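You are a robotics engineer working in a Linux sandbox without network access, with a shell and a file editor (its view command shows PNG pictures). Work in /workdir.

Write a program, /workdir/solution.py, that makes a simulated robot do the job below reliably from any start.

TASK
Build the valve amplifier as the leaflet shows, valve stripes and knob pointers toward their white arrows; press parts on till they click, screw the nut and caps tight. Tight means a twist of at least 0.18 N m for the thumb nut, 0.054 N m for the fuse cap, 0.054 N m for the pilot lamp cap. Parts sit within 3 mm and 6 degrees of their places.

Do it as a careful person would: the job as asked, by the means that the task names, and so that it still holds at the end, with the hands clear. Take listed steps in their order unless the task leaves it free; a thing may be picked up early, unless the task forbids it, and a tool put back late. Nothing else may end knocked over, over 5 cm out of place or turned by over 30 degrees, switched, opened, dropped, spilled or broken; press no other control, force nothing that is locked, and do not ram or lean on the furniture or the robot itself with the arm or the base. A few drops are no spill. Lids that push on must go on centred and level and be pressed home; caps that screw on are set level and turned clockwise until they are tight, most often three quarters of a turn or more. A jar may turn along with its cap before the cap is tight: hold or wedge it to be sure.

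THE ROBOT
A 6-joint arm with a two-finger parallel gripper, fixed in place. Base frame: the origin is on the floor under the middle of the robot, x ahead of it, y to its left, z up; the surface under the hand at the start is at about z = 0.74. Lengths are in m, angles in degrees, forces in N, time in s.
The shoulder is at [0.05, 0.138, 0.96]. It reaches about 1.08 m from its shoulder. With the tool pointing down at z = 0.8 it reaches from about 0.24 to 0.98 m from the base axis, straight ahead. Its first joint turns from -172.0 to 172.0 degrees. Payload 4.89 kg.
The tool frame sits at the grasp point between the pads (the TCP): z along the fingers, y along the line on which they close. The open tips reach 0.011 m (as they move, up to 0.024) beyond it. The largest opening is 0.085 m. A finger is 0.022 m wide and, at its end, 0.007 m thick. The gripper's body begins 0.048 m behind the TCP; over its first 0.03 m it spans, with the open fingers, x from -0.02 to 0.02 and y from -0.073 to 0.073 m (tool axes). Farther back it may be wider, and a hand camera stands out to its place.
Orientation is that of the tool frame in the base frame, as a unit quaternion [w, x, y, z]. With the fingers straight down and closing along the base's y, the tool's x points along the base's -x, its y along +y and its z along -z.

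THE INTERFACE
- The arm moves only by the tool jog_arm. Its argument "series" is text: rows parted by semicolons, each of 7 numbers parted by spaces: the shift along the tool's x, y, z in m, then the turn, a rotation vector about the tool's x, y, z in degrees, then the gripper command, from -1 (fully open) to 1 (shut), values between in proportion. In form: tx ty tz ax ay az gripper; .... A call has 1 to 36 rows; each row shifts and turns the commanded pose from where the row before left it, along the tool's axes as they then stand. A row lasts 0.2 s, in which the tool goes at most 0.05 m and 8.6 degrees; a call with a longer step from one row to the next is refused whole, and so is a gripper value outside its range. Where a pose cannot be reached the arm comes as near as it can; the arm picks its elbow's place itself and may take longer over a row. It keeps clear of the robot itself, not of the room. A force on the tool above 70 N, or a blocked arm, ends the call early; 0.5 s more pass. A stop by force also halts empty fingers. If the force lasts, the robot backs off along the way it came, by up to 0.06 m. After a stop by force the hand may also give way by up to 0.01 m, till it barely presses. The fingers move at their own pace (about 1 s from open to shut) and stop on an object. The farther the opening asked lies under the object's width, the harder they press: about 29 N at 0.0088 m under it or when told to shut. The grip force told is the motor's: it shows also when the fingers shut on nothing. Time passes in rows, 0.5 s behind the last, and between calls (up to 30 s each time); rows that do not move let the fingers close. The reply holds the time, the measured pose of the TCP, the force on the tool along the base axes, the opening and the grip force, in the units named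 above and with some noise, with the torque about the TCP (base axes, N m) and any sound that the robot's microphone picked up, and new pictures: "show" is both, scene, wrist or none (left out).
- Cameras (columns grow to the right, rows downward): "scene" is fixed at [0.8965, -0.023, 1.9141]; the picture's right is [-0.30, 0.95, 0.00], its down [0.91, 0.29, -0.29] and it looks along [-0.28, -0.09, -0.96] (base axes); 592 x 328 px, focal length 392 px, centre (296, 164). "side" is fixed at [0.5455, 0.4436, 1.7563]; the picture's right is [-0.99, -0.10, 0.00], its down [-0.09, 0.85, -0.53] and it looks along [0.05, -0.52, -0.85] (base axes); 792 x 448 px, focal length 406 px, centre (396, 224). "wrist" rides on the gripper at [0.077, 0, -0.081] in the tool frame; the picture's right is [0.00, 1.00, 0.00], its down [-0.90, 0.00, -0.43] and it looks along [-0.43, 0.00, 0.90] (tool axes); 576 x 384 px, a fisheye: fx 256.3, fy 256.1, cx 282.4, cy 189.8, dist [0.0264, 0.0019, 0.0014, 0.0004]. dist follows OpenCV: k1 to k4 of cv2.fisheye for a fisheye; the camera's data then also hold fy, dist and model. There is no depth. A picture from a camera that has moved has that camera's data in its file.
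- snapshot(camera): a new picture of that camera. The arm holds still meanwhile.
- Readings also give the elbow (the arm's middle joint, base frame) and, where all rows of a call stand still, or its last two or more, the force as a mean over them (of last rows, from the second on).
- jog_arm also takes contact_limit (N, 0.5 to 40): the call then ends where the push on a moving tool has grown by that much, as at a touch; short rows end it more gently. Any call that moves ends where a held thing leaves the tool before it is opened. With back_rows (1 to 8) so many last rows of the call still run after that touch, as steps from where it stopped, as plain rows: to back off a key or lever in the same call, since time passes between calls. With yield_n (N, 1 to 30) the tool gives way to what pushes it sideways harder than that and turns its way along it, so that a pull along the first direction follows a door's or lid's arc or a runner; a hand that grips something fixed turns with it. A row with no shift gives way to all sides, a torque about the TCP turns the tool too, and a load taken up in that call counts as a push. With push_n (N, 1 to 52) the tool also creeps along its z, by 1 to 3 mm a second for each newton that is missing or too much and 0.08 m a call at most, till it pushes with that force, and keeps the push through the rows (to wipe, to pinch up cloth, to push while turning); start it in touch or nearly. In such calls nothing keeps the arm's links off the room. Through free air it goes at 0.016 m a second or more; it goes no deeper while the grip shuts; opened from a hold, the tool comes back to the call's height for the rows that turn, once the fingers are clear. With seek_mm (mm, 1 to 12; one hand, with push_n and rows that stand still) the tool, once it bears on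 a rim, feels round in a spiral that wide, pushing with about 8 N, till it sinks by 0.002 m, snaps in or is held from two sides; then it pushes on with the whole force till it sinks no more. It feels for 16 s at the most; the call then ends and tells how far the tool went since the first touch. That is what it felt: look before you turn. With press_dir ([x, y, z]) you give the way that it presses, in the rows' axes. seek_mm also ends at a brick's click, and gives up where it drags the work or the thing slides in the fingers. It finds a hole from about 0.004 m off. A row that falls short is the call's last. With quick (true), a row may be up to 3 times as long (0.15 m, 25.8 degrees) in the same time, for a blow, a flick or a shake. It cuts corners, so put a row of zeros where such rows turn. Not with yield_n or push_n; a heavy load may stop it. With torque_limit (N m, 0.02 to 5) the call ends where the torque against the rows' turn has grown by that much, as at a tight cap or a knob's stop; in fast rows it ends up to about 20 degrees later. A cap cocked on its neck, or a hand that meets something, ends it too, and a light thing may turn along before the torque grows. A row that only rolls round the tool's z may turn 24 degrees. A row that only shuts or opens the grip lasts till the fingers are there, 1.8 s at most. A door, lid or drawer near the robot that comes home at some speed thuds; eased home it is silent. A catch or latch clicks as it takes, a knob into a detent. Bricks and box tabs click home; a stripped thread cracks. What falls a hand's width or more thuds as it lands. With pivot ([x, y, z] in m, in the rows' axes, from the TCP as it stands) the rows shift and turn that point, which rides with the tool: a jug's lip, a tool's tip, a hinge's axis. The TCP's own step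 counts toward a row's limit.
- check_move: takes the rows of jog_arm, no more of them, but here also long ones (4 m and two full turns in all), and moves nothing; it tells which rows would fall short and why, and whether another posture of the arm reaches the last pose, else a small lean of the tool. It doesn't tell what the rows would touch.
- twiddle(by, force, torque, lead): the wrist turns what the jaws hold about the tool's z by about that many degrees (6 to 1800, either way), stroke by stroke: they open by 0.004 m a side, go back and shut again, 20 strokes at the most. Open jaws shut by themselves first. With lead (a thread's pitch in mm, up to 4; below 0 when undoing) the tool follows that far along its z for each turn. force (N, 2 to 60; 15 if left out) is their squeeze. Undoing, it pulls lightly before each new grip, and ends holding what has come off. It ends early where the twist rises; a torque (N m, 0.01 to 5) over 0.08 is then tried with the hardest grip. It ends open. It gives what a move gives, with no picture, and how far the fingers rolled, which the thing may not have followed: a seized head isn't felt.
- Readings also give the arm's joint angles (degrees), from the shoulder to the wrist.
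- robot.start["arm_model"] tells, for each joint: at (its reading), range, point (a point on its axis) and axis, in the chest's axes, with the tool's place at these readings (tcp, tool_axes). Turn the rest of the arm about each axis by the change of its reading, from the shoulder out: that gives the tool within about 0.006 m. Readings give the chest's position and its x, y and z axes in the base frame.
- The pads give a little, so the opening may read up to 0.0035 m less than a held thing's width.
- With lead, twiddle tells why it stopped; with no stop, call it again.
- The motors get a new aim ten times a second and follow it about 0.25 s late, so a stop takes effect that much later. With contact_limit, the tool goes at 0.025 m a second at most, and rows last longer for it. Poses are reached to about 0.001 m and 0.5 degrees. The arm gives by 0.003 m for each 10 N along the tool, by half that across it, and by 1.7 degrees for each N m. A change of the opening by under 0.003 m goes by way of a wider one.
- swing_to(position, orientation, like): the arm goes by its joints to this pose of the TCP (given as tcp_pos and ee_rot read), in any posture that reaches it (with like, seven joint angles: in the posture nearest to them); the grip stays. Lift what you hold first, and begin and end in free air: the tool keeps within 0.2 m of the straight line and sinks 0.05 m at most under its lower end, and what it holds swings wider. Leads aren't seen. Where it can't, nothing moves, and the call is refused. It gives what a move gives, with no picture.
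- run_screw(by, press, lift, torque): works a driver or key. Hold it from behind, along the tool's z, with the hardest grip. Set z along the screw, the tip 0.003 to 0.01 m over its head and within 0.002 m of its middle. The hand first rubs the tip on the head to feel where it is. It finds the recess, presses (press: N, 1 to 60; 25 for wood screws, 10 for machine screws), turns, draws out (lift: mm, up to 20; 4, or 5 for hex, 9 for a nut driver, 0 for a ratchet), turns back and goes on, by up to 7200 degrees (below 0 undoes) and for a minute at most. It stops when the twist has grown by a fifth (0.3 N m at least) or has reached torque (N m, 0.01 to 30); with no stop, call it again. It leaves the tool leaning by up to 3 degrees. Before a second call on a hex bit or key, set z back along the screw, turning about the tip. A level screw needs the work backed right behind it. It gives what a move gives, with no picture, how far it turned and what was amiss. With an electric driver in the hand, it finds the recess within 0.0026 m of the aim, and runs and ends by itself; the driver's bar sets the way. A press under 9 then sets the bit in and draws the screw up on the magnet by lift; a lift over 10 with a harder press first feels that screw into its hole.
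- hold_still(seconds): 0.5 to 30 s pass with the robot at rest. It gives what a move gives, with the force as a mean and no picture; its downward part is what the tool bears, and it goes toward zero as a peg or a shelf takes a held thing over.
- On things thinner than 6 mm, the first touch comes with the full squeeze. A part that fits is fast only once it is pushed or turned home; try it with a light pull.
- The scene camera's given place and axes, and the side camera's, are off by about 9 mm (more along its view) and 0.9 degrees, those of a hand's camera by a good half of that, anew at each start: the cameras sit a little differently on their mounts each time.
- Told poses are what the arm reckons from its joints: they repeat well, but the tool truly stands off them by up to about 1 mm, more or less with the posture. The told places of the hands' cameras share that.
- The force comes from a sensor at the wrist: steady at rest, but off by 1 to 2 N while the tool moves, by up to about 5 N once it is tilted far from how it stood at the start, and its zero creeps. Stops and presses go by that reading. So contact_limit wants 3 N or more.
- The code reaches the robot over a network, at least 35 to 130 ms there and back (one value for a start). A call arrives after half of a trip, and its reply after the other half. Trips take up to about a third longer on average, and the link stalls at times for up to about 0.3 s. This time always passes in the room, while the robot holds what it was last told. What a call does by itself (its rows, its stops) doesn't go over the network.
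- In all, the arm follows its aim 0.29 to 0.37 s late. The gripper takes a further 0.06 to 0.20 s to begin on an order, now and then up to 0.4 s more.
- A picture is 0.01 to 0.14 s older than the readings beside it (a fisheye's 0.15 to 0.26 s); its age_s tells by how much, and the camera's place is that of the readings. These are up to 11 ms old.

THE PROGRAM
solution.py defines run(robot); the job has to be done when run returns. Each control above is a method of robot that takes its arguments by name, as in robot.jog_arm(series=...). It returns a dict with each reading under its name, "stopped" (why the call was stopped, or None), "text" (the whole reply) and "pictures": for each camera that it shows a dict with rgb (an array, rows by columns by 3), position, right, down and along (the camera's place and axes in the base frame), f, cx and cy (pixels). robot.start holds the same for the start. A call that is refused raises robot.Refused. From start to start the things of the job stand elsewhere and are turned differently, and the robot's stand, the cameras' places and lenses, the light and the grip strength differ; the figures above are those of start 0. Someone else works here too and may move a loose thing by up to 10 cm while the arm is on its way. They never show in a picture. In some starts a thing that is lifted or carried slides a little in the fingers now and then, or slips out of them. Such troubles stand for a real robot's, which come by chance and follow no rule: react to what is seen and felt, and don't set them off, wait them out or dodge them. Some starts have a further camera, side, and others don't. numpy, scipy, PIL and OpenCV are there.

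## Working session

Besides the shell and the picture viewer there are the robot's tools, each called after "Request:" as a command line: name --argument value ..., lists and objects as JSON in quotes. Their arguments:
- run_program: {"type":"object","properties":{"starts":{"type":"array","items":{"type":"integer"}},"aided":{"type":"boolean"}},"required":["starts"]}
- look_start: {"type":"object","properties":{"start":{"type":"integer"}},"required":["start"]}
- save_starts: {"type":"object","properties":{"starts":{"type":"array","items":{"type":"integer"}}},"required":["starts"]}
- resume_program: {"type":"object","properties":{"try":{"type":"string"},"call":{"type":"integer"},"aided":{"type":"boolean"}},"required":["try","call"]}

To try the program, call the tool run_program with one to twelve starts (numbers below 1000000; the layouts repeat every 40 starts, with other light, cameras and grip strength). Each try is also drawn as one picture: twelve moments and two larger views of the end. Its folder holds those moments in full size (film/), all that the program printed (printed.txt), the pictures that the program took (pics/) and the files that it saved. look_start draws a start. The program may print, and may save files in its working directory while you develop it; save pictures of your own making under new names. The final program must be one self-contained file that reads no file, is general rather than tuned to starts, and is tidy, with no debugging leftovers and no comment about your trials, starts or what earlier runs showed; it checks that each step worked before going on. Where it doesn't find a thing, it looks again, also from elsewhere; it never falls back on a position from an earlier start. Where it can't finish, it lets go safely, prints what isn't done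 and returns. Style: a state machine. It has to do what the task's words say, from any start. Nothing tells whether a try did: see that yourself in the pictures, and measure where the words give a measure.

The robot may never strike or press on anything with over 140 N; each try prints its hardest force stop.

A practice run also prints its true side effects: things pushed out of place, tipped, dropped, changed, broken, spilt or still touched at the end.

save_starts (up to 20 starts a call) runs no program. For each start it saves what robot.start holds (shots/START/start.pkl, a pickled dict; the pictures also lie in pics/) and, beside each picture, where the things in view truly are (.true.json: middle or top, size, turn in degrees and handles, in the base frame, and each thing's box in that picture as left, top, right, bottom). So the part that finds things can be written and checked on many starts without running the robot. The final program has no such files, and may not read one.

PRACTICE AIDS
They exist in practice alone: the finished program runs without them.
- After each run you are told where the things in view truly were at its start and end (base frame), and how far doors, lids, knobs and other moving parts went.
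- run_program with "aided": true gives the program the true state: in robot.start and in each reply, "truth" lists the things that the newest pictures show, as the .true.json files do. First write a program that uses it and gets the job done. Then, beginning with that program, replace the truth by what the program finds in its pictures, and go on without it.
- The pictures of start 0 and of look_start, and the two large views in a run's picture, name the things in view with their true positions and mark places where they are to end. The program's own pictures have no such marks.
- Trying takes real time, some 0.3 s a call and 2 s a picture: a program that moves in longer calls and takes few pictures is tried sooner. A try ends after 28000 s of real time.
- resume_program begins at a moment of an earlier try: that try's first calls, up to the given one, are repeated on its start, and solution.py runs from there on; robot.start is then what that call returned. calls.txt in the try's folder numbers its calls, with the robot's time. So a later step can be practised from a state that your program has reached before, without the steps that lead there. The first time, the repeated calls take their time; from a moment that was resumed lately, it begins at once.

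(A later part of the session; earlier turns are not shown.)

```bash
cd /workdir && cat src/d_fit.py src/e_find.py
```

```text
# ---------------------------------------------------------------- fitting outlines to pictures

def circle(radius, centre, count=36):
    return along(np.arange(count) * 360.0 / count) * radius + centre


def sides(loop):
    """The segments of a closed line."""
    return np.stack([loop, np.roll(loop, -1, axis=0)], 1)


def rectangle(half, z=0.0):
    return np.array([(-half[0], -half[1], z), (half[0], -half[1], z), (half[0], half[1], z), (-half[0], half[1], z)])


def subdivided(segments, step):
    """Points about `step` apart on the segments, and the direction at each."""
    runs = segments[:, 1] - segments[:, 0]
    lengths = np.linalg.norm(runs, axis=1)
    ends = np.cumsum(lengths)
    marks = np.arange(step / 2, ends[-1], step)
    index = np.searchsorted(ends, marks)
    return segments[index, 1] - unit(runs[index]) * (ends[index] - marks)[:, None], unit(runs[index])


def solids(kind, whole):
    """The corners of each convex piece of a part."""
    return [np.vstack([circle(r, UP * z) for r, z in piece]) * MM for piece in kind.outline + kind.underside * whole]


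def part_outline(kind, whole=False):
    """A function that gives the visible outline of a part, in the part's own axes."""
    pieces = solids(kind, whole)

    def outline(view, pose):
        def nearness(piece):
            heights = piece[:, 2]
            return abs(eye - np.clip(eye, heights.min(), heights.max())), np.ptp(heights), piece[:, 0].max()

        eye, visible, cover = pose.to_local(view.at)[2], [], []
        for piece in sorted(pieces, key=nearness):
            pixels = view.project(pose.to_world(piece)).astype(np.float32)
            hull = cv2.convexHull(pixels, returnPoints=False)[:, 0]
            points, ways = subdivided(sides(piece[hull]), 1.5 / view.scale(pose.at))
            free = [all(cv2.pointPolygonTest(shape, pixel, True) < -0.5 for shape in cover)
                    for pixel in view.project(pose.to_world(points)).tolist()]
            visible.append((points[free], ways[free]))
            cover.append(pixels[hull])
        return tuple(np.vstack(column) for column in zip(*visible))
    return outline


def drawn_outline(*loops):
    """The same for lines that look alike from every side."""
    segments = np.vstack([sides(loop) for loop in loops])
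    return lambda view, pose: subdivided(segments, 5.0 / view.scale(pose.at))


def align(views, outline, pose, x=0.0, y=0.0, z=0.0, yaw=0.0, lean=0.0, roll=0.0, pull=0.0):
    """Moves the pose, within the spans given, to where its outline lies best on the edges.

    Gives that pose and a score from 0 to 1. `pull` is what a move by a whole span costs.
    """
    spans = np.array([x, y, z, *np.radians([yaw, lean, roll])])
    moved, score = np.zeros(6), 0.0
    for stage, pixels in enumerate((1.3, 0.45, 0.15)):
        seen = []
        for view in views:
            local, ways = outline(view, pose)
            shown = view.shows(pose.to_world(local))
            if shown.mean() > 0.25:
                chosen = np.flatnonzero(shown)[::1 if stage else 1 + shown.sum() // 130]
                seen.append((view, pose.to_world(local[chosen]), ways[chosen] @ pose.axes.T))
        if not seen:
            return pose, 0.0
        everything = np.vstack([points for _, points, _ in seen])
        middle, level = everything.mean(0), turn_z(pose.yaw).T
        lever = np.linalg.norm(everything - middle, axis=1).mean()
        step = pixels / np.mean([view.scale(pose.at) for view, _, _ in seen]) / np.repeat([1, lever], 3)
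        reach = np.minimum(spans, 3 * step) if stage else spans
        moves = grid(*(steps(half, size) for half, size in zip(reach, step)))
        scores = np.zeros(len(moves))
        for view, points, ways in seen:
            tangent = unit(view.project(points + MM * ways) - view.project(points))
            motions = np.stack([*np.broadcast_to(level[:, None], (3, *points.shape)),
                                *np.cross(level[::-1, None], points - middle)])
            normals = tangent[:, ::-1] * [1, -1]
            for batch in np.array_split(np.arange(len(moves)), 1 + len(moves) // 400):
                strength = view.edge_strength(points + np.tensordot(moves[batch], motions, 1), normals)
                scores[batch] += strength.sum(1) / len(everything)
        best = np.argmax(scores - pull * (((moved + moves) / np.maximum(spans, 1e-9)) ** 2).sum(1))
        moved, score = moved + moves[best], scores[best]
        turned = Pose(np.zeros(3), *pose.angles + np.degrees(moves[best, 3:]))
        pose = turned.shifted(middle + moves[best, :3] @ level - turned.to_world(pose.to_local(middle)))
    return pose, float(score)


def colour_share(views, kind, pose):
    """How much of the part, in this pose, has the part's colour."""
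    def share(colour, radius, heights):
        points = pose.to_world(np.vstack([circle(radius, UP * z, 12) for z in heights]) * MM)
        values = []
        for view in views:
            shown = view.shows(points)
            if kind.mark == "stripe":   # the far side of a valve's base is behind its glass
                distances = np.linalg.norm(points - view.at, axis=1).reshape(-1, 12)
                shown &= (distances < np.median(distances, axis=1, keepdims=True)).ravel()
            values += list(sample(view.colours[colour], view.project(points))[shown])
        return float(np.mean(values)) if values else 0.0

    radius, foot, top = kind.band
    if kind is SHIELD and not pose.lean:   # bright steel may mirror the room, but the hole in its top stays dark
        return max(share(kind.colour, radius, [top]), share("dark", 4, [top]) - 0.3)
    return share(kind.colour, radius, np.linspace(foot, top, 5)[1:])


def silhouette(view, pieces):
    """One where the picture shows any of these convex solids."""
    mask = np.zeros(view.rgb.shape[:2], np.uint8)
    for piece in pieces:
        cv2.fillConvexPoly(mask, cv2.convexHull((16 * view.project(piece)).astype(np.int32)), 1, shift=4)
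    return mask


def snugness(view, figure, part):
    """How much more of `figure` lies inside the part's silhouette than just outside it."""
    inside = silhouette(view, map(part.pose.to_world, solids(part.kind, whole=True)))
    outside = cv2.dilate(inside, np.ones((7, 7))) - cv2.dilate(inside, np.ones((3, 3)))
    return cv2.mean(figure, inside)[0] - cv2.mean(figure, outside)[0]


def ridge(view, pose, strips, dark=False):
    """How much brighter (or darker) two inner strips are than the outer strip beside each, point by point."""
    light = np.log(blur(view.rgb[..., 1], 0.5) + 8) * (-1 if dark else 1)
    outer_a, inner_a, inner_b, outer_b = (sample(light, view.project(pose.to_world(strip * MM)), cv2.INTER_CUBIC)
                                          for strip in strips)
    return np.stack([inner_a - outer_a, inner_b - outer_b])


def read_mark(view, kind, pose):
    """The heading of a knob's pointer or a valve's stripe, and its contrast against what lies beside it."""
    def pointer(angles, middles):
        line = middles[:, None] + along(angles)[:, None] * np.linspace(-4, 4, 14)[:, None] + UP * 20
        strips = [line + along(angles + 90.0)[:, None] * offset for offset in (-1.7, -0.4, 0.4, 1.7)]
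        return ridge(view, pose, strips, kind.colour == "cream")

    if kind.mark == "pointer":
        angles = np.arange(0.0, 360.0, 2.0)
        rough = angles[pointer(angles, along(angles) * 5).mean((0, 2)).argmax()]
        turns, offsets = grid(steps(16.0, 0.25), steps(1.6, 0.08)).T
        angles = rough + turns
        rise = pointer(angles, along(rough) * 5 + along(rough + 90.0) * offsets[:, None])
    else:
        angles = heading(pose.to_local(view.at)) + steps(65.0, 0.5)
        rise = ridge(view, pose, [along(angles + offset)[:, None] * 16 + np.linspace(17, 29, 12)[:, None] * UP
                                  for offset in (-12, -4, 4, 12)])
    scores = rise.mean((0, 2))
    weights = np.maximum(scores - scores.max() + 0.1 * abs(scores.max()), 0) + 1e-12
    contrast = np.percentile(rise[:, scores.argmax()].min(0), 15)
    return pose.yaw + np.average(angles, weights=weights), float(contrast)


# ---------------------------------------------------------------- finding things

class Plan:
    """Several views laid over each other as seen from straight above, but for what the `hidden` solids cover."""

    def __init__(self, views, centre=(0.62, -0.15), half=(0.55, 0.8), cell=0.005, hidden=()):
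        self.views, self.cell = views, cell
        self.masks = [view.clear * (1 - silhouette(view, hidden)) for view in views]
        self.lines = xs, ys = [middle + steps(size, cell) for middle, size in zip(centre, half)]
        self.points = grid(xs, ys, [0.0]).reshape(len(xs), len(ys), 3)
        self.levels = {}

    def layer(self, colour, z):
        """The mean of a colour at this height, and where it was seen at all."""
        if z not in self.levels:
            points, self.levels[z] = self.points + UP * z, []
            for view, mask in zip(self.views, self.masks):
                pixels = view.project(points).astype(np.float32)
                weight = sample(mask, pixels) / np.linalg.norm(points - view.at, axis=2) ** 2
                self.levels[z].append((view, pixels, weight))
        total = sum(weight for _, _, weight in self.levels[z])
        mean = sum(sample(view.colours[colour], pixels) * weight for view, pixels, weight in self.levels[z])
        return (mean / (total + 1e-6)).astype(np.float32), total > 0.1

    def spots(self, colour, z, size, allowed):
        """The places of patches of a colour with about this radius, the clearest first."""
        share = self.layer(colour, z)[0]
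        response = blur(share, size / self.cell) - blur(share, 2.5 * size / self.cell)
        peaks = (response == ndimage.maximum_filter(response, 7)) & (response > 0.06) & allowed
        return self.points[peaks][np.argsort(-response[peaks])]

    def match(self, template, z, allowed=True):
        """The best pose for a template of (colour, height, points, weight), and its score from -1 to 1."""
        layers = [np.where(seen, 2 * mean - 1, 0).astype(np.float32)
                  for mean, seen in (self.layer(colour, height) for colour, height, _, _ in template)]
        size = int(max(np.linalg.norm(points, axis=1).max() for _, _, points, _ in template) / self.cell) + 1
        total = sum(abs(weight) for *_, weight in template)
        best = (None, -1.0)
        for yaw in np.arange(0.0, 360.0, 4.0):
            score = 0
            for layer, (_, _, points, weight) in zip(layers, template):
                cells = np.round(points @ turn_z(yaw).T / self.cell).astype(int) + size
                kernel = np.zeros((2 * size + 1,) * 2, np.float32)
                np.add.at(kernel, (cells[:, 0], cells[:, 1]), weight / len(points) / total)
                score = score + cv2.filter2D(layer, -1, kernel, borderType=cv2.BORDER_CONSTANT)
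            score = np.where(allowed, score, -1)
            if score.max() > best[1]:
                best = Pose(self.points.reshape(-1, 3)[score.argmax()] + UP * z, wrap(yaw)), float(score.max())
        return best


def patch(x, y, half_x, half_y):
    """Points that fill a rectangle given in millimetres."""
    return grid(x + steps(half_x, 4), y + steps(half_y, 4), [0]) * MM


def border(half, margin):
    return subdivided(sides(rectangle(half + margin)), 4 * MM)[0]


def best_run(values):
    """The stretch with the greatest sum: its start, its end and that sum."""
    sums = np.r_[0, np.cumsum(values)]
    end = int(np.argmax(sums - np.minimum.accumulate(sums)))
    start = int(np.argmin(sums[:end + 1]))
    return start, end, sums[end] - sums[start]


def find_table(views):
    """The rectangle that the mat fills best: its middle, and half its sides."""
    plan = Plan(views, cell=0.006)
    mat, seen = plan.layer("mat", TABLE)
    points, gain = plan.points[seen], mat[seen] - 0.15
    best = (-np.inf,)
    for yaw in np.arange(-45.0, 45.0, 0.5):
        cells = np.floor(points @ turn_z(yaw) / plan.cell).astype(int)[:, :2]
        origin = cells.min(0)
        shape = np.ptp(cells, axis=0) + 1
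        sums = np.bincount(np.ravel_multi_index((cells - origin).T, shape), gain, shape.prod()).reshape(shape)
        y0, y1 = 0, shape[1]
        for _ in range(2):
            x0, x1, _ = best_run(sums[:, y0:y1].sum(1))
            y0, y1, score = best_run(sums[x0:x1].sum(0))
        if score > best[0]:
            best = score, yaw, (np.array([(x0, y0), (x1, y1)]) + origin) * plan.cell
    _, yaw, (low, high) = best
    return Pose(turn_z(yaw) @ np.r_[(low + high) / 2, TABLE], yaw), (high - low) / 2


CHASSIS_OUTLINE = drawn_outline(rectangle(CHASSIS_HALF), *(circle(17, (x, y, 3.5)) * MM for x, y in SOCKETS),
                                *(circle(18.5, (x, y, 12)) * MM for x, y in CUPS))
RACK_OUTLINE = drawn_outline(rectangle(RACK_HALF))
LEAFLET_OUTLINE = drawn_outline(np.array([(-LEAFLET_HALF, 0, 0), (LEAFLET_HALF, 0, 0),
                                          (LEAFLET_HALF, LEAFLET_DEPTH, LEAFLET_HEIGHT),
                                          (-LEAFLET_HALF, LEAFLET_DEPTH, LEAFLET_HEIGHT)]))


def find_chassis(plan):
    fittings = np.vstack([patch(x, y, 8, 8) for x, y in (*SOCKETS, *CUPS, BOLT)])
    pose, score = plan.match([("teal", CHASSIS_TOP, patch(0, 0, 156, 96), 2), ("teal", CHASSIS_TOP, fittings, -1),
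                              ("teal", CHASSIS_TOP, border(CHASSIS_HALF, 0.012), -1)], CHASSIS_TOP)
    return align(plan.views, CHASSIS_OUTLINE, pose, x=0.01, y=0.01, yaw=4)[0] if score > 0.3 else None


def find_rack(plan, allowed):
    """The rack; the red-based valves tell which end is which."""
    def redness(candidate):
        points = candidate.to_world(np.vstack([circle(12, (96, y, 12), 12) for y in (-34, 34)]) * MM)
        return sum(sample(view.colours["red"] * view.clear, view.project(points)).sum() for view in plan.views)

    pose, score = plan.match([("wood", RACK_TOP, patch(0, 0, 118, 56), 2),
                              ("wood", RACK_TOP, border(RACK_HALF, 0.012), -1)], RACK_TOP, allowed)
    if score < 0.2:
        return None
    pose, _ = align(plan.views, RACK_OUTLINE, pose, x=0.01, y=0.01, yaw=4)
    return max(pose, replace(pose, yaw=wrap(pose.yaw + 180.0)), key=redness)


def find_leaflet(views, chassis, allowed):
    """The leaflet; the chassis is left out of the pictures, as its fittings look like print."""
    plan = Plan(views, hidden=[chassis.to_world(np.vstack([border(CHASSIS_HALF, 0.006) - UP * z for z in (0, 0.056)]))])
    template = [("print", TABLE, patch(0, -25, 200, 8), -2), ("print", TABLE, patch(0, 25, 200, 8), 1)]
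    for share in (0.15, 0.5, 0.85):
        y, z = LEAFLET_DEPTH * share / MM, TABLE + LEAFLET_HEIGHT * share
        template += [("print", z, patch(0, y, 190, 4), 1.5),
                     ("print", z, np.vstack([patch(x, y, 8, 4) for x in (-235, 235)]), -1)]
    for x, share in ((-150, 0.73), (152, 0.16)):
        template.append(("teal", TABLE + LEAFLET_HEIGHT * share, patch(x, LEAFLET_DEPTH * share / MM, 32, 4), 1))
    pose, score = plan.match(template, TABLE, allowed)
    return align(views, LEAFLET_OUTLINE, pose, x=0.025, y=0.025, yaw=5)[0] if score > 0.3 else None


def sight_arrows(view, chassis, span):
    """The numbers of the white arrows that show in a view, and the pixel of each one's middle."""
    pose, _ = align([view], CHASSIS_OUTLINE, chassis, x=span, y=span, yaw=100 * span)
    if span > 0.01:
        pose, _ = align([view], CHASSIS_OUTLINE, pose, x=0.007, y=0.007, z=0.016, yaw=0.6)
    window = grid(steps(6.4, 0.2), steps(6.4, 0.2), [0]).reshape(65, 65, 3) * MM
    rim = np.pad(np.zeros((59, 59), bool), 3, constant_values=True)
    red = view.rgb[..., 0].astype(np.float32)
    found = []
    for number, arrow in enumerate(ARROWS):
        points = pose.to_world(arrow + window)
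        pixels = view.project(points)
        values = sample(red, pixels)
        ground = np.median(values)
        rise = values[22:43, 22:43].max() - ground
        if not view.shows(points).all() or rise < 35 or (sample(view.colours["teal"], pixels)[rim] > 0.3).mean() < 0.8:
            continue
        labels, _ = ndimage.label(values > ground + rise / 2)
        blob = labels == labels[22:43, 22:43].flat[values[22:43, 22:43].argmax()]
        if 12 < blob.sum() * 0.04 < 40 and not blob[rim].any():
            weight = np.clip(values - ground - 0.2 * rise, 0, None) * ndimage.binary_dilation(blob, iterations=5)
            found.append((number, np.average(pixels.reshape(-1, 2), axis=0, weights=weight.ravel())))
    return found


def calibrate(views, camera, chassis):
    """Works out the camera's mount and the chassis's pose together. Gives the pose and the typical miss."""
    for span in (0.024, 0.004, 0.002):
        sights = [(view, *map(np.array, zip(*found))) for view in views
                  if (found := sight_arrows(view, chassis, span))]
        if sum(len(numbers) for _, numbers, _ in sights) < 20:
            raise Trouble("too few arrows show on the chassis")

        def misses(x):
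            camera.mount = x[:6]
            arrows = Pose(x[6:9], x[9]).to_world(ARROWS)
            errors = [(view.project(arrows[numbers]) - pixels).ravel() for view, numbers, pixels in sights]
            return np.concatenate([*errors, x[3:6] / 0.05, [(x[8] - CHASSIS_TOP) / MM * 3]])

        fit = least_squares(misses, np.r_[camera.mount, chassis.at, chassis.yaw], loss="soft_l1", f_scale=0.3,
                            x_scale=[MM] * 3 + [0.003] * 3 + [MM] * 3 + [0.3])
        camera.mount, chassis = fit.x[:6], Pose(fit.x[6:9], fit.x[9])
    return chassis, float(np.median(np.abs(fit.fun)))


def relocate(view, chassis, near):
    """The chassis's pose in this view, truest round the point `near`; None if it isn't where it was."""
    found = sight_arrows(view, chassis, 0.004)
    if not found:
        return None
    numbers, pixels = map(np.array, zip(*found))
    weights = 1 / np.hypot(1, spacing(chassis.to_world(ARROWS[numbers]), near) / 0.07)

    def pose(x):
        return Pose(chassis.at + [x[0] * MM, x[1] * MM, 0], chassis.yaw + x[2])

    def misses(x):
        errors = view.project(pose(x).to_world(ARROWS[numbers])) - pixels
        return np.r_[(errors * weights[:, None]).ravel(), 0.5 * x[2]]

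    fit = least_squares(misses, np.zeros(3), loss="soft_l1", f_scale=0.3)
    return pose(fit.x) if np.median(np.abs(fit.fun[:-1])) < 0.6 else None
```

```bash
cd /workdir && cat src/k_kin.py src/l_world.py src/m_arm.py
```

```text
# ---------------------------------------------------------------- the arm

SHOULDER = np.array([0.06, 0.0, 0.96])
UPPER_ARM, FOREARM, WRIST_SIDE, WRIST_LINK, HAND_LENGTH = 0.425, 0.392, 0.134, 0.1, 0.242
FULL_OPENING = 0.0853
SQUEEZE, RELEASE = 0.014, 0.009   # how far the fingers are told to go under a part's width, and over it


def tip_reach(opening):
    """How far the finger tips stand beyond the TCP."""
    return float(np.interp(opening, [0.021, 0.0425, 0.064, FULL_OPENING], [0.0242, 0.0224, 0.0182, 0.0111]))


def finger_boxes(opening):
    """Lowest and highest corners of boxes round the fingers, from the TCP, with z up the hand."""
    half, tip = opening / 2 / MM, -tip_reach(opening) / MM
    right = [((-11, half, tip), (11, half + 8, tip + 19)), ((-11, half, tip + 19), (11, half + 14, tip + 38)),
             ((-14, half, tip + 38), (14, half + 31, tip + 60)), ((-20, half, 46), (20, 60 + 0.32 * half, 80))]
    return [np.sort(np.array(box) * [1, side, 1], axis=0) * MM for box in right for side in (1, -1)]


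PALM_BOX = np.array([(-30, -42, 64), (30, 42, 80)]) * MM   # what the palm hides from the camera
BODY_BOXES = np.array([[(-20, -42, 48), (20, 42, 80)], [(-22, -64, 80), (22, 64, 110)],
                       [(-38, -38, 78), (38, 38, 140)], [(-98, -20, 74), (-38, 20, 125)],
                       [(38, -25, 85), (58, 25, 140)]]) * MM


@lru_cache(maxsize=64)
def hand_points(opening):
    """Points on the surface of the hand, from the TCP."""
    points = []
    for low, high in [*finger_boxes(opening), *BODY_BOXES]:
        step = 0.006 if low[2] < 0.02 else 0.014
        box = grid(*(np.linspace(a, b, 2 + int((b - a) / step)) for a, b in zip(low, high)))
        points.append(box[(np.isclose(box, low) | np.isclose(box, high)).sum(1) >= 1 + (box[:, 2] > low[2])])
    return np.vstack(points)


@dataclass
class Posture:
    """Angles of four of the joints, and spheres (x, y, z, radius) that together hold the arm."""
    base: float
    elbow: float
    wrist: float
    twist: float
    spheres: np.ndarray


def base_angle(hub):
    """The first joint's angle that brings the wrist's hub to this point."""
    return heading(hub - SHOULDER) - np.degrees(np.arcsin(WRIST_SIDE / max(spacing(hub, SHOULDER), WRIST_SIDE)))


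def posture(pose):
    """The elbow-up posture that reaches a tool pose with room to spare, or None."""
    tool_x, _, tool_z = pose.tool_axes.T
    hub = pose.at - HAND_LENGTH * tool_z
    if spacing(hub, SHOULDER) < 0.25:
        return None
    base = base_angle(hub)
    ahead, left = along(base), along(base + 90.0)
    link = unit(np.cross(tool_z, left))
    span = hub - WRIST_LINK * link - WRIST_SIDE * left - SHOULDER
    cosine = (span @ span - UPPER_ARM ** 2 - FOREARM ** 2) / (2 * UPPER_ARM * FOREARM)
    elbow = np.degrees(np.arccos(np.clip(cosine, -1, 1)))
    wrist = np.degrees(np.arccos(tool_z @ left))
    twist = np.degrees(np.arctan2(np.cross(tool_x, link) @ tool_z, -link @ tool_x))
    if not (15 < elbow < 152 and 35 < wrist < 145 and abs(twist) < 172):
        return None
    bend = np.radians(elbow)
    upper = np.arctan2(span @ ahead, span[2]) - np.arctan2(FOREARM * np.sin(bend), UPPER_ARM + FOREARM * np.cos(bend))
    joint = SHOULDER + UPPER_ARM * (ahead * np.sin(upper) + UP * np.cos(upper))
    end = SHOULDER + span
    capsules = [(joint + 0.02 * left, joint + 0.14 * left, 0.06), (joint, end, 0.045),
                (end - 0.015 * left, end + 0.13 * left, 0.045), (hub - 0.11 * link, hub + 0.01 * link, 0.045),
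                (hub - 0.02 * tool_z, hub + 0.11 * tool_z, 0.043)]
    spheres = [np.c_[np.linspace(a, b, 2 + int(np.linalg.norm(b - a) / 0.04)),
                     np.full(2 + int(np.linalg.norm(b - a) / 0.04), r)] for a, b, r in capsules]
    return Posture(base, elbow, wrist, twist, np.vstack(spheres))


def unwound(pose):
    """The same pose, its yaw counted the way the last joint has to turn to get there."""
    joints = posture(pose)
    if joints is None:
        return pose
    near = joints.base - joints.twist
    return replace(pose, yaw=near + wrap(pose.yaw - near))


def close(a, b, distance, angle):
    return np.linalg.norm(a.at - b.at) < distance and np.abs(a.angles - b.angles).sum() < angle


def between(start, end, step, turn=7.0):
    """Evenly spaced poses after `start`, up to and with `end`."""
    angle = np.abs(end.angles - start.angles).sum()
    count = int(np.ceil(max(np.linalg.norm(end.at - start.at) / step, angle / turn, 1) - 1e-6))
    return [Pose(start.at + (end.at - start.at) * t, *start.angles + (end.angles - start.angles) * t)
            for t in np.arange(1, count + 1) / count]


# ---------------------------------------------------------------- what stands where

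# The fittings on the chassis, as upright cylinders (x, y, radius, top).
FIXTURES = np.array([(*BOLT, 3, 50), (*LAMP_HOLDER, 13, 13), (*FUSE_HOLDER, 10.3, 24),
                     *((*at, 4, 16) for at in SHAFTS), *((*at, 18.5, 12) for at in CUPS),
                     *((*at, 17, 4) for at in SOCKETS)]) * MM
FAINT = 0.22   # the least score at which a fallen part counts as seen


@dataclass(eq=False)
class Part:
    """A part of the kit. Its pose is that of its foot, with x toward its mark."""
    kind: Kind
    pose: Pose
    place: str = "loose"     # or in the rack, in the hand, lost, or on the chassis
    score: float = 0.0
    contrast: float = None   # that of its mark, once it has been seen from close by
    fallen: bool = False     # it has had a fall, and may stand or lie in any way

    def point(self, share):
        """The point of its axis at this share of its height."""
        return self.pose.to_world(UP * self.kind.height * share)

    @property
    def posts(self):
        """Upright cylinders (x, y, radius, top) that together hold it."""
        if not self.pose.lean:
            return np.array([(*self.pose.at[:2], radius, self.pose.at[2] + top) for radius, top in self.kind.hull])
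        radius, top = self.kind.radius, self.kind.radius * np.hypot(*self.pose.axes[:2, 2])
        return np.array([(x, y, radius, z + top) for x, y, z in map(self.point, np.linspace(0, 1, 7))])

    def overlaps(self, other):
        return bool((spacing(self.posts[:, None], other.posts) < self.posts[:, 2:3] + other.posts[:, 2]).any())


def box_gap(points, pose, half):
    """How far points are from a box that stands under `pose`."""
    local = pose.to_local(points)
    return np.maximum(np.max(np.abs(local[..., :2]) - half, axis=-1), local[..., 2])


class World:
    """The table, the furniture on it, and the parts."""

    def __init__(self):
        self.table = self.table_half = self.chassis = self.rack = self.leaflet = None
        self.parts = []
        self.bare = None      # points of the table with nothing on or near them at the outset
        self.clutter = None   # a function: how far places are covered by things that are no parts

    @property
    def loose(self):
        return [part for part in self.parts if part.place == "loose"]

    @property
    def boxes(self):
        """The chassis and the rack, as far as they have been found, each with half its sides."""
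        return [(pose, half) for pose, half in ((self.chassis, CHASSIS_HALF), (self.rack, RACK_HALF)) if pose]

    def forget(self, part):
        self.parts = [other for other in self.parts if other is not part]

    def without(self, *parts):
        """A copy of the world in which these parts are missing."""
        world = copy.copy(self)
        world.parts = [part for part in self.parts if part not in parts]
        return world

    def carry_along(self, place, new):
        """Sets a new pose for the chassis or the rack; the parts on it go with it."""
        old = getattr(self, place)
        for part in self.parts:
            if part.place == place:
                part.pose = Pose(new.to_world(old.to_local(part.pose.at)), part.pose.yaw + new.yaw - old.yaw)
        setattr(self, place, new)

    def in_rack(self, slot):
        return Pose(self.rack.to_world(np.array(slot) * MM), self.rack.yaw - 90.0)

    def sort_twins(self):
        """Of a cap and a knob that look alike, the cap is the one that shows the least of a pointer."""
        def contrast(part):
            return TWIN_CONTRAST + (0.01 if part.kind.mark else -0.01) if part.contrast is None else part.contrast

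        for cap, knob in TWINS:
            twins = [part for part in self.loose if part.kind in (cap, knob) and not part.pose.lean]
            wanted = not any(part.kind is cap and part not in twins for part in self.parts)
            for rank, part in enumerate(sorted(twins, key=contrast)):
                plain = len(twins) > 1 or part.contrast is None or part.contrast < TWIN_CONTRAST
                part.kind = cap if rank == 0 and plain and wanted else knob

    def floor(self, points):
        """The height of what is under the points: the table, the rack or the chassis."""
        height = np.full(np.shape(points)[:-1], TABLE)
        for pose, half in self.boxes:
            height = np.where((np.abs(pose.to_local(points)[..., :2]) < half).all(-1), pose.at[2], height)
        return height

    def inside_table(self, points):
        return np.min(self.table_half - np.abs(self.table.to_local(points)[..., :2]), axis=-1)

    def map_table(self, plan):
        """Notes where the table is bare, and where it is covered by something other than the kit."""
        mat, seen = plan.layer("mat", TABLE)
        bare = (blur(mat * seen, 5) > 0.93) & (self.inside_table(plan.points) > 0.04)
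        self.bare = plan.points[bare][::5] + UP * TABLE
        covered = (blur(mat, 3) < 0.15) & seen & (self.floor(plan.points) == TABLE)
        for part in self.loose:
            covered &= spacing(plan.points, part.pose.at) > part.kind.radius + 0.03
        covered = ndimage.binary_dilation(covered, iterations=4).astype(float)
        self.clutter = RegularGridInterpolator(plan.lines, covered, bounds_error=False, fill_value=1.0)

    def in_work_area(self, points):
        """On the table, within reach, and not among the things that stand past the rack."""
        past_rack = (points - self.rack.at) @ unit((self.rack.at - self.chassis.at) * [1, 1, 0])
        return (self.inside_table(points) > 0) & (past_rack < 0.14) & (spacing(points, SHOULDER) < 1.1)

    def wall_gap(self, points):
        """How far points are inside the table's edges; a wall may stand a little past any but the robot's."""
        local, robot = (self.table.to_local(p)[..., :2] for p in (points, np.zeros(3)))
        gaps, robot_gaps = (np.concatenate([self.table_half - p, self.table_half + p], -1) for p in (local, robot))
        return np.delete(gaps, robot_gaps.argmin(), axis=-1).min(-1)

    def furniture_gap(self, points):
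        gaps = [np.ones(points.shape[:-1]), *(box_gap(points, pose, half) for pose, half in self.boxes)]
        if self.leaflet:
            x, y, z = np.moveaxis(self.leaflet.to_local(points), -1, 0)
            face = (z * LEAFLET_DEPTH - y * LEAFLET_HEIGHT) / np.hypot(LEAFLET_DEPTH, LEAFLET_HEIGHT)
            limits = [np.abs(x) - LEAFLET_HALF, face, y - LEAFLET_DEPTH - 0.01, z - LEAFLET_HEIGHT]
            gaps.append(np.max(limits, axis=0) - 0.004)
        return np.min(gaps, axis=0)

    def posts(self, ignoring=None):
        """Parts and fittings as upright cylinders (x, y, radius, top), but not those at the point `ignoring`."""
        things = [(part.pose.at, part.posts) for part in self.parts if part.place != "hand"]
        for x, y, radius, top in FIXTURES if self.chassis else ():
            at = self.chassis.to_world([x, y, top])
            things.append((at, [(*at[:2], radius, at[2])]))
        kept = [rows for at, rows in things if ignoring is None or spacing(at, ignoring) > 0.008]
        return np.vstack([np.zeros((0, 4)), *kept])

    def gap(self, points, ignoring=None):
        """How far each point is from everything but the table top."""
        posts = self.posts(ignoring)
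        to_posts = np.maximum(spacing(points[..., None, :], posts) - posts[:, 2], points[..., 2:] - posts[:, 3])
        gaps = [to_posts.min(-1, initial=1.0), self.furniture_gap(points), self.wall_gap(points) + 0.008]
        return np.min(gaps, axis=0)

    def room(self, tool, opening, ignoring=None, load=np.zeros((0, 3))):
        """The least gap round the arm, the hand and its load in a pose; below zero if it can't be there."""
        joints = posture(tool)
        if joints is None:
            return -1.0
        hand = tool.to_world(np.vstack([hand_points(round(opening, 3)), load]))
        if hand[:, 2].min() < TABLE + MM:
            return -1.0
        centres, radii = joints.spheres[:, :3], joints.spheres[:, 3]
        links = np.minimum(self.gap(centres), centres[:, 2] - TABLE) - radii - 0.008
        return float(min(self.gap(hand, ignoring).min(), links.min()))

    def in_sight(self, view, point):
        """Whether a point is in the picture, and not behind the furniture or the parts that stand on that."""
        if not view.shows(point[None])[0]:
            return False
        return self.without(*self.loose).gap(np.linspace(point, view.at, 60)[1:], point).min() > 0


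def seat_point(world, step, height=None):
    return world.chassis.to_world(np.array([*step.spot, step.seat if height is None else height]) * MM)


def examine(views, world, kind, near, **spans):
    """Fits a part near this pose in the views that show it best."""
    middle = near.to_world(UP * kind.height * 0.7)
    views = sorted((view for view in views if world.in_sight(view, middle)), key=lambda view: -view.scale(middle))[:3]
    pose, score = align(views, part_outline(kind, whole=bool(near.lean)), near, **spans)
    return Part(kind, pose, score=score * float(ramp(colour_share(views, kind, pose), -0.2, 0.5)))


def find_loose(views, world, centre, half):
    """All that looks like a loose part standing on the table, the likeliest first."""
    plan = Plan(views, centre, half, cell=0.004)
    free = (world.inside_table(plan.points) > 0.008) & (world.furniture_gap(plan.points + UP * (TABLE + 0.01)) > 0)
    found = []
    for kind in LOOSE:
        cues = [(kind.colour, 0.012, 0.6 * kind.radius)]
        if kind is CAPACITOR:
            cues = [(kind.colour, 0.028, kind.radius)]
        if kind is SHIELD:
            cues = [(kind.colour, kind.height, 0.012), ("hollow", kind.height, 0.005)]
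        span = 0.008 + 0.15 * kind.height
        found += [examine(views, world, kind, Pose(point + UP * TABLE), x=span, y=span)
                  for colour, height, size in cues for point in plan.spots(colour, TABLE + height, size, free)[:12]]
    kept = []
    for part in sorted(found, key=lambda part: -part.score):
        if not any(map(part.overlaps, kept)):
            kept.append(part)
    return kept


def find_fallen(view, world, kind, centre, half):
    """Fits of a part that may stand or lie in any way on the table, the rack or the chassis."""
    def corners(x, y, radius, top):
        return np.vstack([circle(radius + MM, (x, y, z), 12) for z in (world.floor(np.array([x, y, 0])), top)])

    unknown = view.clear * (1 - silhouette(view, [corners(*post) for post in world.posts()]))
    figure = unknown * (1 - np.max([view.colours[ground] for ground in ("mat", "teal", "wood")], axis=0))
    view.colours["sought"] = unknown * view.colours[kind.colour]
    plan = Plan([view], centre[:2], (half, half), cell=0.003)
    floors, (radius, foot, top) = world.floor(plan.points), np.array(kind.band) * MM
    attitudes = [(lean, yaw) for lean in (0, *kind.tilts) for yaw in range(0, 360, 20 if lean % 180 else 360)]
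    span, fits = 0.004 + 0.2 * (top - foot), []
    for floor in np.unique(floors):
        level = floor + min(kind.radius, kind.height)
        free = (floors == floor) & world.in_work_area(plan.points) & (world.furniture_gap(plan.points + UP * level) > 0)
        free &= (floor > TABLE) | (world.clutter(plan.points[..., :2]) < 0.5)
        for spot in plan.spots("sought", level, radius, free)[:3]:
            ray = spot + UP * level - view.at
            for lean, yaw in attitudes:
                pose = kind.resting(spot + UP * floor, yaw, lean)
                seen = pose.to_world(UP * (foot + top) / 2) - view.at
                fits.append(examine([view], world, kind, pose.shifted(ray * seen[2] / ray[2] - seen),
                                    x=span, y=0.007, yaw=12 if lean % 180 else 0))
    return [replace(fit, score=fit.score * float(ramp(snugness(view, figure, fit), -0.1, 0.7))) for fit in fits]


def find_lost(view, world, step, point, empty):
    """A step's part that has fallen: round this point, on to its own fitting, or back into the rack.

    `empty` holds the places that have already been tried for it in vain.
    """
    kind, half = step.kind, (step.entry - step.seat) / 2
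    fitting = Pose(seat_point(world, step, step.seat + half), world.chassis.yaw + step.facing)
    fits = [examine([view], world, kind, fitting, x=0.002, y=0.002, z=(half + 1) * MM)]
    for slot in (world.in_rack(slot) for sort, slot in RACK_SLOTS if sort is kind):
        if all(spacing(slot.at, part.pose.at) > 0.01 for part in world.parts):
            fits.append(examine([view], world, kind, slot, x=0.002, y=0.002))
    fits = [fit for fit in fits if fit.score > 0.3] + find_fallen(view, world, kind, point, 0.22)
    fits = [fit for fit in fits if fit.score > FAINT and all(spacing(fit.point(0.5), at) > 0.006 for at in empty)]
    return max((replace(fit, fallen=True) for fit in fits), key=lambda fit: fit.score, default=None)


def find_near(view, world, part):
    """The best fit of a part that may have rolled or toppled; where it was thought to be counts for more."""
    same = examine([view], world, part.kind, part.pose, x=0.008, y=0.008, yaw=15 if part.pose.lean % 180 else 0)
    fits = find_fallen(view, world.without(part), part.kind, part.point(0.5), 0.07)
    best = max(fits, key=lambda fit: fit.score, default=same)
    best = best if best.score > 1.08 * same.score else same
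    return best if best.score > FAINT else None


def refresh(views, world, centre, half):
    """Brings the list of loose parts up to date with these views. Gives the doubtful finds."""
    for part in world.loose:
        showing = [view for view in views if world.in_sight(view, part.point(0.5))]
        middle = circle(0.005, part.point(0.5))
        bare = [sample(view.colours["mat"], view.project(middle)).mean() > 0.8 for view in showing]
        if bare and all(bare) and examine(showing, world, part.kind, part.pose, x=0.005, y=0.005).score < 0.3:
            world.forget(part)
    doubtful = []
    for found in find_loose(views, world, centre, half):
        same = next(filter(found.overlaps, world.loose), None)
        if found.score < 0.43:
            doubtful += [] if same else [found]
        elif not same:
            world.parts.append(found)
        elif same.kind in LOOSE and same.kind.colour == found.kind.colour and not same.pose.lean \
                and spacing(same.pose.at, found.pose.at) > 0.004:
            same.pose, same.score = found.pose, found.score
    return doubtful


class Arm:
    """Turns poses into rows for the robot. Every move starts from the pose last measured."""

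    def __init__(self, robot):
        self.robot = robot
        self.reply = robot.start
        self.opening = FULL_OPENING
        self.sounds = []

    @property
    def axes(self):
        w, x, y, z = self.reply["ee_rot"]
        return Rotation.from_quat([x, y, z, w]).as_matrix()

    @property
    def width(self):
        return self.reply["gripper_width"]

    @property
    def laden(self):
        """Whether something keeps the fingers from shutting as far as they were told."""
        return self.width > self.opening + 0.004

    @property
    def pose(self):
        joints, axes = self.reply["joint angles"], self.axes
        near = joints[0] - joints[-1]
        yaw = near + wrap(heading(axes[:, 1]) - 90.0 - near)
        lean, roll = np.degrees([np.arctan2(axes[2, 0], -axes[2, 2]), np.arcsin(axes[2, 1])])
        return Pose(np.array(self.reply["tcp_pos"], float), yaw, lean, roll)

    def call(self, control, **arguments):
        try:
            self.reply = getattr(self.robot, control)(**arguments)
        except self.robot.Refused as refusal:
            raise Trouble(f"the robot refused a call ({refusal})") from refusal
        if self.reply.get("heard"):
            self.sounds.append(str(self.reply["heard"]))
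        if "left the tool" in (self.reply["stopped"] or ""):
            raise Trouble("the part has slipped out of the fingers")

    def send(self, rows, **options):
        grip = float(np.clip(1 - 2 * self.opening / FULL_OPENING, -1, 1))
        series = ";".join(" ".join(f"{value:.6f}" for value in (*row, grip)) for row in rows)
        self.call("jog_arm", series=series, **options)

    def follow(self, poses, **options):
        """Goes through the poses, one to a row, and rests at the last. Tells whether it got there."""
        poses = [*poses, poses[-1]]
        at, axes = self.pose.at, self.axes
        for chunk in np.array_split(np.arange(len(poses)), -(-len(poses) // 36)):
            rows = []
            for pose in (poses[index] for index in chunk):
                turn = Rotation.from_matrix(axes.T @ pose.tool_axes).as_rotvec(degrees=True)
                rows.append([*(pose.at - at) @ axes, *turn])
                at, axes = pose.at, pose.tool_axes
            self.send(rows, **options)
            skew = Rotation.from_matrix(axes.T @ self.axes).magnitude()
            if self.reply["stopped"] or np.linalg.norm(self.pose.at - at) > 0.012 or skew > 0.06:
                return False
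        return True

    def move(self, pose, step=0.045, **options):
        return self.follow(between(self.pose, pose, step), **options)

    def settle(self, pose, **options):
        """Goes to a pose close by, and works off what the arm falls short of it."""
        for _ in range(3):
            if not self.move(pose, step=0.005, **options):
                return False
            if spacing(self.pose.at, pose.at) < 0.4 * MM and abs(self.pose.yaw - pose.yaw) < 0.5:
                break
        return True

    def grip(self, opening):
        self.opening = float(np.clip(opening, 0, FULL_OPENING))
        self.send([[0] * 6])

    def picture(self):
        self.send([[0] * 6] * 2, show="wrist")
        return self.reply["pictures"]["wrist"]
```

```bash
cd /workdir && cat src/n_plan.py; cat dev/trace.py
```

```text
# ---------------------------------------------------------------- planning

STEEP = 50   # a squat part that is set down at a lesser lean comes upright


@dataclass(frozen=True)
class Grasp:
    pose: Pose
    opening: float
    direct: bool = True    # the part can go to its place in this grip
    tilt: float = 0.0      # the part's lean, as seen along the tool's y
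    righted: float = 0.0   # the lean in which it can be set down again


def off_floor(tool, opening, floor):
    """The tool's pose, raised if need be so that the finger tips are no lower than the floor."""
    corners = tool.to_world([(x * MM, 0, -tip_reach(opening)) for x in (-11, 11)])
    return tool.raised(max(floor - corners[:, 2].min(), 0))


def grip_pose(kind, foot, yaw, lean=0.0):
    """The tool's pose for gripping an upright part."""
    slant = np.sin(np.radians(lean))
    tips = max(kind.tips, min(kind.tips, 5) + 11 * abs(slant))
    ends = Pose(foot + UP * tips * MM - along(yaw) * 6 * MM * slant, yaw, lean)
    return replace(ends, at=ends.to_world(UP * tip_reach(kind.width * MM)))


def fallen_grip_pose(part, yaw, lean):
    """The same for a part that has fallen over."""
    pads = Pose(part.point(0.34 if part.pose.lean > 140 else 0.66), yaw, lean)
    return replace(pads, at=pads.to_world(UP * (tip_reach(part.kind.width * MM) - 0.008)))


def holding(part_in_tool, part):
    """The tool's pose that brings a held part into the pose `part`; the held part's pose has x along the tool's."""
    turned = Pose(np.zeros(3), part.yaw, part.lean - part_in_tool.lean, -part_in_tool.roll)
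    return turned.shifted(part.at - turned.to_world(part_in_tool.at))


def placing_cost(world, step, tool):
    """How awkward it is to fit a step's part with the tool ending in this pose; infinite if it can't be done."""
    turns = (0.0, -100.0, -50.0, 50.0, 100.0) if step.fastening == "screw" else (0.0,)
    room = min(world.room(replace(tool, yaw=tool.yaw + turn), step.kind.width * MM + RELEASE, seat_point(world, step))
               for turn in turns)
    if room < 0.002 or posture(tool.raised(0.08)) is None:
        return np.inf
    x, y, _ = tool.to_local(world.chassis.to_world(ARROWS)).T
    arrows = np.sum((x > -0.11) & (x < np.where(np.abs(y) > 0.045, 0.05, -0.015)) & (np.abs(y) < 0.17))
    return 3 * ramp(room, 0.012, 0.002) + 3 * ramp(arrows, 4, 1) + 2 * ramp(abs(posture(tool).twist), 120, 170)


def free_grip(world, part, pose, now):
    """The grip in about this pose, with the opening that there is room for, and how awkward it is; or None."""
    kind = part.kind
    width = 2 * kind.radius if part.pose.lean else kind.width * MM
    floor = world.floor(part.point(0.5)) if part.pose.lean or part.place == "rack" else part.pose.at[2]
    pose = off_floor(pose, width, floor - MM)
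    joints = posture(pose)
    for play in (0.008, 0.004) if joints and posture(above(pose, part)) else ():
        opening = width + 2 * play
        room = world.room(off_floor(pose, opening, floor + 0.003), opening, part.pose.at)
        if room > 0.0015 and world.room(above(pose, part), opening) > 0.0015:
            pose = unwound(pose)
            cost = 4 * ramp(room, 0.012, 0.002) + (play < 0.008) + abs(pose.yaw - now.yaw) / 150
            strain = ramp(abs(joints.twist), 140, 170) + 2 * ramp(joints.elbow, 28, 15)
            return Grasp(pose, opening, False), cost + strain
    return None


def standing_grips(world, part, step, now, leans):
    """Grips on an upright part, with their costs. Only an upright hand can take it straight to its place."""
    kind = part.kind
    for lean, yaw in itertools.product(leans, now.yaw + steps(177.5, 2.5 if max(leans) > 30 else 5.0)):
        if free := free_grip(world, part, grip_pose(kind, part.pose.at, yaw, lean), now):
            grasp, cost = free
            placing = np.inf if lean or kind is not step.kind else 0.0
            if kind.mark and not placing and (part.contrast is not None or part.place == "rack"):
                turned = yaw + world.chassis.yaw + step.facing - part.pose.yaw
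                placing = placing_cost(world, step, grip_pose(kind, seat_point(world, step), turned))
                cost += 3 * ramp(abs(along(yaw - part.pose.yaw)[1]), 0.7, 0.9)   # a mark beside a finger reads badly
            if kind.mark == "stripe":
                cost += 12 * ramp(abs(wrap(yaw + 180 - part.pose.yaw)), 15, 75)
            yield replace(grasp, direct=placing < np.inf), cost + min(placing, 20) + abs(lean) / 10 + (lean < 0)


def fallen_grips(world, part, now, leans, righting):
    """Grips across a fallen part; with `righting`, only those in which the wrist can stand it up or lay it down."""
    tilt, lying = part.pose.lean, part.kind.tilts[0]
    for lean, yaw, side in itertools.product(leans, part.pose.yaw + steps(180.0 * (tilt == 180), 15.0), (1, -1)):
        left = max(tilt - lean - (44 if side > 0 else 55), 0) if righting else tilt
        if righting and left > STEEP:
            if tilt < 180:
                continue
            left = lying
        if free := free_grip(world, part, fallen_grip_pose(part, yaw + 90 * (1 - side), side * lean), now):
            yield replace(free[0], tilt=side * tilt, righted=side * left), free[1] + abs(lean) / 10 + left / 2


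def righting_grips(world, part, now):
    return fallen_grips(world, part, now, (45, 50, 55, 60), True)


def plan_grasp(world, part, step, now, failed):
    """The best grip on a part: one that takes it toward its place if that can be had, else any that is free.

    Grips like the `failed` ones come last of their sort, and not at all once two of those are like them.
    """
    def best(grips):
        rated = [(grasp, cost, sum(close(grasp.pose, other, 0.03, 25) for other in failed)) for grasp, cost in grips]
        return min(((cost + 15 * count, grasp) for grasp, cost, count in rated if count < 2),
                   key=lambda pair: pair[0], default=(0, None))[1]

    if part.pose.lean:
        choices = righting_grips(world, part, now), fallen_grips(world, part, now, steps(45, 15), False)
    else:
        choices = (standing_grips(world, part, step, now, leans)
                   for leans in ((0,), (12, -12, 22, -22), (32, -32, 38, -38), (43, -43, 46, -46, 50, 55)))
    return next(filter(None, map(best, choices)), None)


def in_the_way(world, part, step, now):
    """The loose parts that leave no room to grip this one, and can be gripped themselves."""
    others = [other for other in world.loose if other is not part]
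    grasp = plan_grasp(world.without(*others), part, step, now, ())
    for other in sorted(others, key=lambda other: spacing(other.pose.at, part.pose.at)) if grasp else ():
        alone = world.without(*(rest for rest in others if rest is not other))
        if not free_grip(alone, part, grasp.pose, now) and plan_grasp(world, other, step, now, ()):
            yield other


def above(grip, part):
    """Where the hand waits over a part, its tips clear of all that may stand round it."""
    return grip.at_height(max(part.posts[:, 3].max() + 0.012, TABLE + 0.078) + 0.024)


def drawn_in(pose, shift):
    """The pose shifted, and turned as far as need be to keep the last joint well within its range."""
    base = base_angle(pose.at + shift)
    return replace(pose.shifted(shift), yaw=float(np.clip(pose.yaw, base - 155.0, base + 155.0)))


def lifted(pose, height):
    """The pose raised toward a height, as far as the arm reaches; at the edge of its range, drawn in a little."""
    if posture(pose) is None:
        pose = drawn_in(pose, -0.006 * along(heading(pose.at)))
    while pose.at[2] < height - 1e-6 and posture(higher := pose.at_height(min(height, pose.at[2] + 0.01))):
        pose = higher
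    return pose


def plan_route(world, start, goal, opening, load):
    """The corners of a free way from start to goal: up, across, and down; lower and shorter ways first."""
    home = along(np.clip((heading(start.at) + heading(goal.at)) / 2, -45, 15)) * 0.56
    low = max(start.at[2], goal.at[2])
    heights = [low, *(z for z in np.arange(0.88, 1.17, 0.04) if z > low + 0.015)]
    ways = sorted(itertools.product((0.0, 0.25, 0.6, 1.0), heights), key=lambda way: way[1] + 0.2 * way[0])
    for margin, (inward, height) in itertools.product((0.025, 0.008), ways):
        ends = [lifted(pose, height) for pose in (start, goal)]
        turns = [drawn_in(pose.at_height(height), (home - pose.at) * [inward, inward, 0]) if inward else pose
                 for pose in ends]
        corners = [start, ends[0], *turns, ends[1], goal]
        tight = min(0.008, *(world.room(pose, opening, load=load) for pose in ends))
        if tight > 0 and all(world.room(pose, opening, load=load) >
                             np.clip(0.3 * min(spacing(pose.at, end.at) for end in ends), 0.7 * tight, margin)
                             for a, b in zip(corners[1:4], corners[2:5]) for pose in between(a, b, 0.015)):
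            return corners
    return None


def vantage(world, point, side=0.0):
    """A free pose from which the camera sees a point well, if there is one."""
    for back, height, swing in itertools.product((0.04, 0.14, 0.24, 0.34), (0.99, 1.07), (0.0, 30.0, -30.0)):
        yaw = heading(point) + side + swing
        slant = np.degrees(np.arctan2(back + 0.077, height + 0.081 - point[2]))
        pose = Pose(point - along(yaw) * back, yaw, min(0.0, 22.0 - slant)).at_height(height)
        if world.room(pose, FULL_OPENING) > 0.025 and posture(pose).elbow > 28:
            return pose
    return None


def search_points(world, hints, centre):
    """Where to look for a part: at the hints, then over the table from `centre` outward, but not past the rack."""
    table = world.table.to_world(grid(*(steps(half - 0.12, 0.2) for half in world.table_half), [0.0]))
    points = np.vstack([*hints, centre, table[np.argsort(spacing(table, centre))]])
    return points[world.in_work_area(points)]


# ======== development trace
import pickle as _pk, time as _tm, traceback as _tb, sys as _sys
_LOG=open('trace.txt','w'); _VIEWS=[]; _ST={'s':'','job':None}; _print=print
def _p(*a): _print(*a,file=_LOG,flush=True)
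print=_p
def _f(v,s=1,n=1): return '['+' '.join(f'{x*s:.{n}f}' for x in v)+']'
_call=Arm.call
def call(self,control,**k):
    _call(self,control,**k); r=self.reply; j=_ST['job']; _ST['n']=_ST.get('n',0)+1
    if r['stopped'] or r.get('heard') or control!='jog_arm' or 'push_n' in k:
        ex=' '.join(f'{a.split()[-1]}={b}' for a,b in r.items() if a in('heard','fingers rolled') or 'since' in a or 'went' in a)
        why=(r['stopped'] or '').split('; the commanded')[0].replace('stopped in row','row').replace('the force on the tool changed by as much as was asked','touch')
        _p(f"      #{_ST['n']} {control[:3]}{' seek' if 'seek_mm' in k else ''} F{_f(r['force'])} w{r['gripper_width']*1e3:.1f} h{j.foot_height if j and j.held and j.world.chassis else 0:.1f}",why[:150],ex)
Arm.call=call
_settle=Arm.settle
def settle(self,pose,**k):
    n=_ST['n']; r=_settle(self,pose,**k); _p(f"      settle n{_ST['n']-n} e{_f(self.pose.at-pose.at,1e3)} {self.pose.yaw-pose.yaw:.1f} {self.pose.lean-pose.lean:.1f}"); return r
Arm.settle=settle
_fd=Job.feel_down
def feel_down(self,depth,step=0.002):
    a=self.arm.pose; r=_fd(self,depth,step); _p(f'      down {depth*1e3:.1f} went{_f(self.arm.pose.at-a.at,1e3)}'); return r
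Job.feel_down=feel_down
_look=Job.look
def look(self):
    v=_look(self); pic=dict(self.arm.reply['pictures']['wrist']); pic['rgb']=cv2.imencode('.png',pic['rgb'])[1]
    P=lambda p:p and (p.at,p.yaw,p.lean,p.roll)
    _VIEWS.append(dict(state=_ST['s'],n=_ST['n'],step=20-len(self.todo),pic=pic,tool=P(v.tool),opening=v.opening,held=P(self.held),part=self.part and (self.part.kind.name,P(self.part.pose),self.part.place),mount=self.camera.mount.copy(),cast=self.camera.cast,chassis=P(self.world.chassis),rack=P(self.world.rack),leaflet=P(self.world.leaflet),table=(P(self.world.table),self.world.table_half),parts=[(p.kind.name,P(p.pose),p.place) for p in self.world.parts],truth=self.arm.reply.get('truth')))
    return v
Job.look=look
_align=align
def align(views,outline,pose,**k):
    q,s=_align(views,outline,pose,**k)
    who=_sys._getframe(1).f_code.co_name
    if who in('measure_held','check','inspect_racked'): _p(f'      {who} d{_f(pose.to_local(q.at),1e3)} yaw{q.yaw-pose.yaw:.1f} lean{q.lean-pose.lean:.1f},{q.roll-pose.roll:.1f} s{s:.2f}')
    return q,s
_mark=read_mark
def read_mark(view,kind,pose):
    a,c=_mark(view,kind,pose); _p(f'      mark {wrap(a-view.tool.yaw):.1f} c{c:.2f}'); return a,c
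_rel=relocate
def relocate(view,ch,near):
    q=_rel(view,ch,near); _p('      relocate',q and f'd{_f(q.to_world(ch.to_local(near))-near,1e3)} yaw{q.yaw-ch.yaw:.2f}'); return q
def _run(self):
    _ST['job']=self; state=self.survey; t0=_tm.time(); log=Counter()
    while state:
        _ST['s']=n=state.__name__; a=self.arm; p=a.pose
        if n in('search','withdraw','regrip','set_down','make_room'): log[f'{20-len(self.todo)}{n}']+=1
        if n!='choose': _p(f"{20-len(self.todo)} {self.todo[0].kind.name if self.todo else ''} {n} #{_ST.get('n',0)} t{a.reply['clock']:.0f} r{_tm.time()-t0:.0f} at{_f(p.at,1,3)} y{p.yaw:.0f} l{p.lean:.0f} w{a.width*1e3:.1f}"+(f" h{self.foot_height:.1f} held{_f(self.held.at,1e3)}" if self.held else '')+(f" part{_f(self.part.pose.at,1,3)} s{self.part.score:.2f}" if n in('approach','pick') else ''))
        try: state=state()
        except Trouble as e:
            log[f'{20-len(self.todo)}{n}:{e}'[:70]]+=1; _p('   TROUBLE',e); state=self.report if n=='finish' else self.recover
        if n=='take_stock': _p('   stock',_f(self.camera.mount,1e3),' '.join(f'{p.kind.name}:{p.score:.2f}' for p in self.world.parts if p.place=='loose'))
    _print('left',len(self.todo),self.faults,'; '.join(f'{k}*{v}' if v>1 else k for k,v in log.items())[:500] if 'PROB' not in globals() else '')
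def run(robot):
    try: _run(Job(robot))
    finally: _pk.dump(_VIEWS,open('views.pkl','wb'))
```

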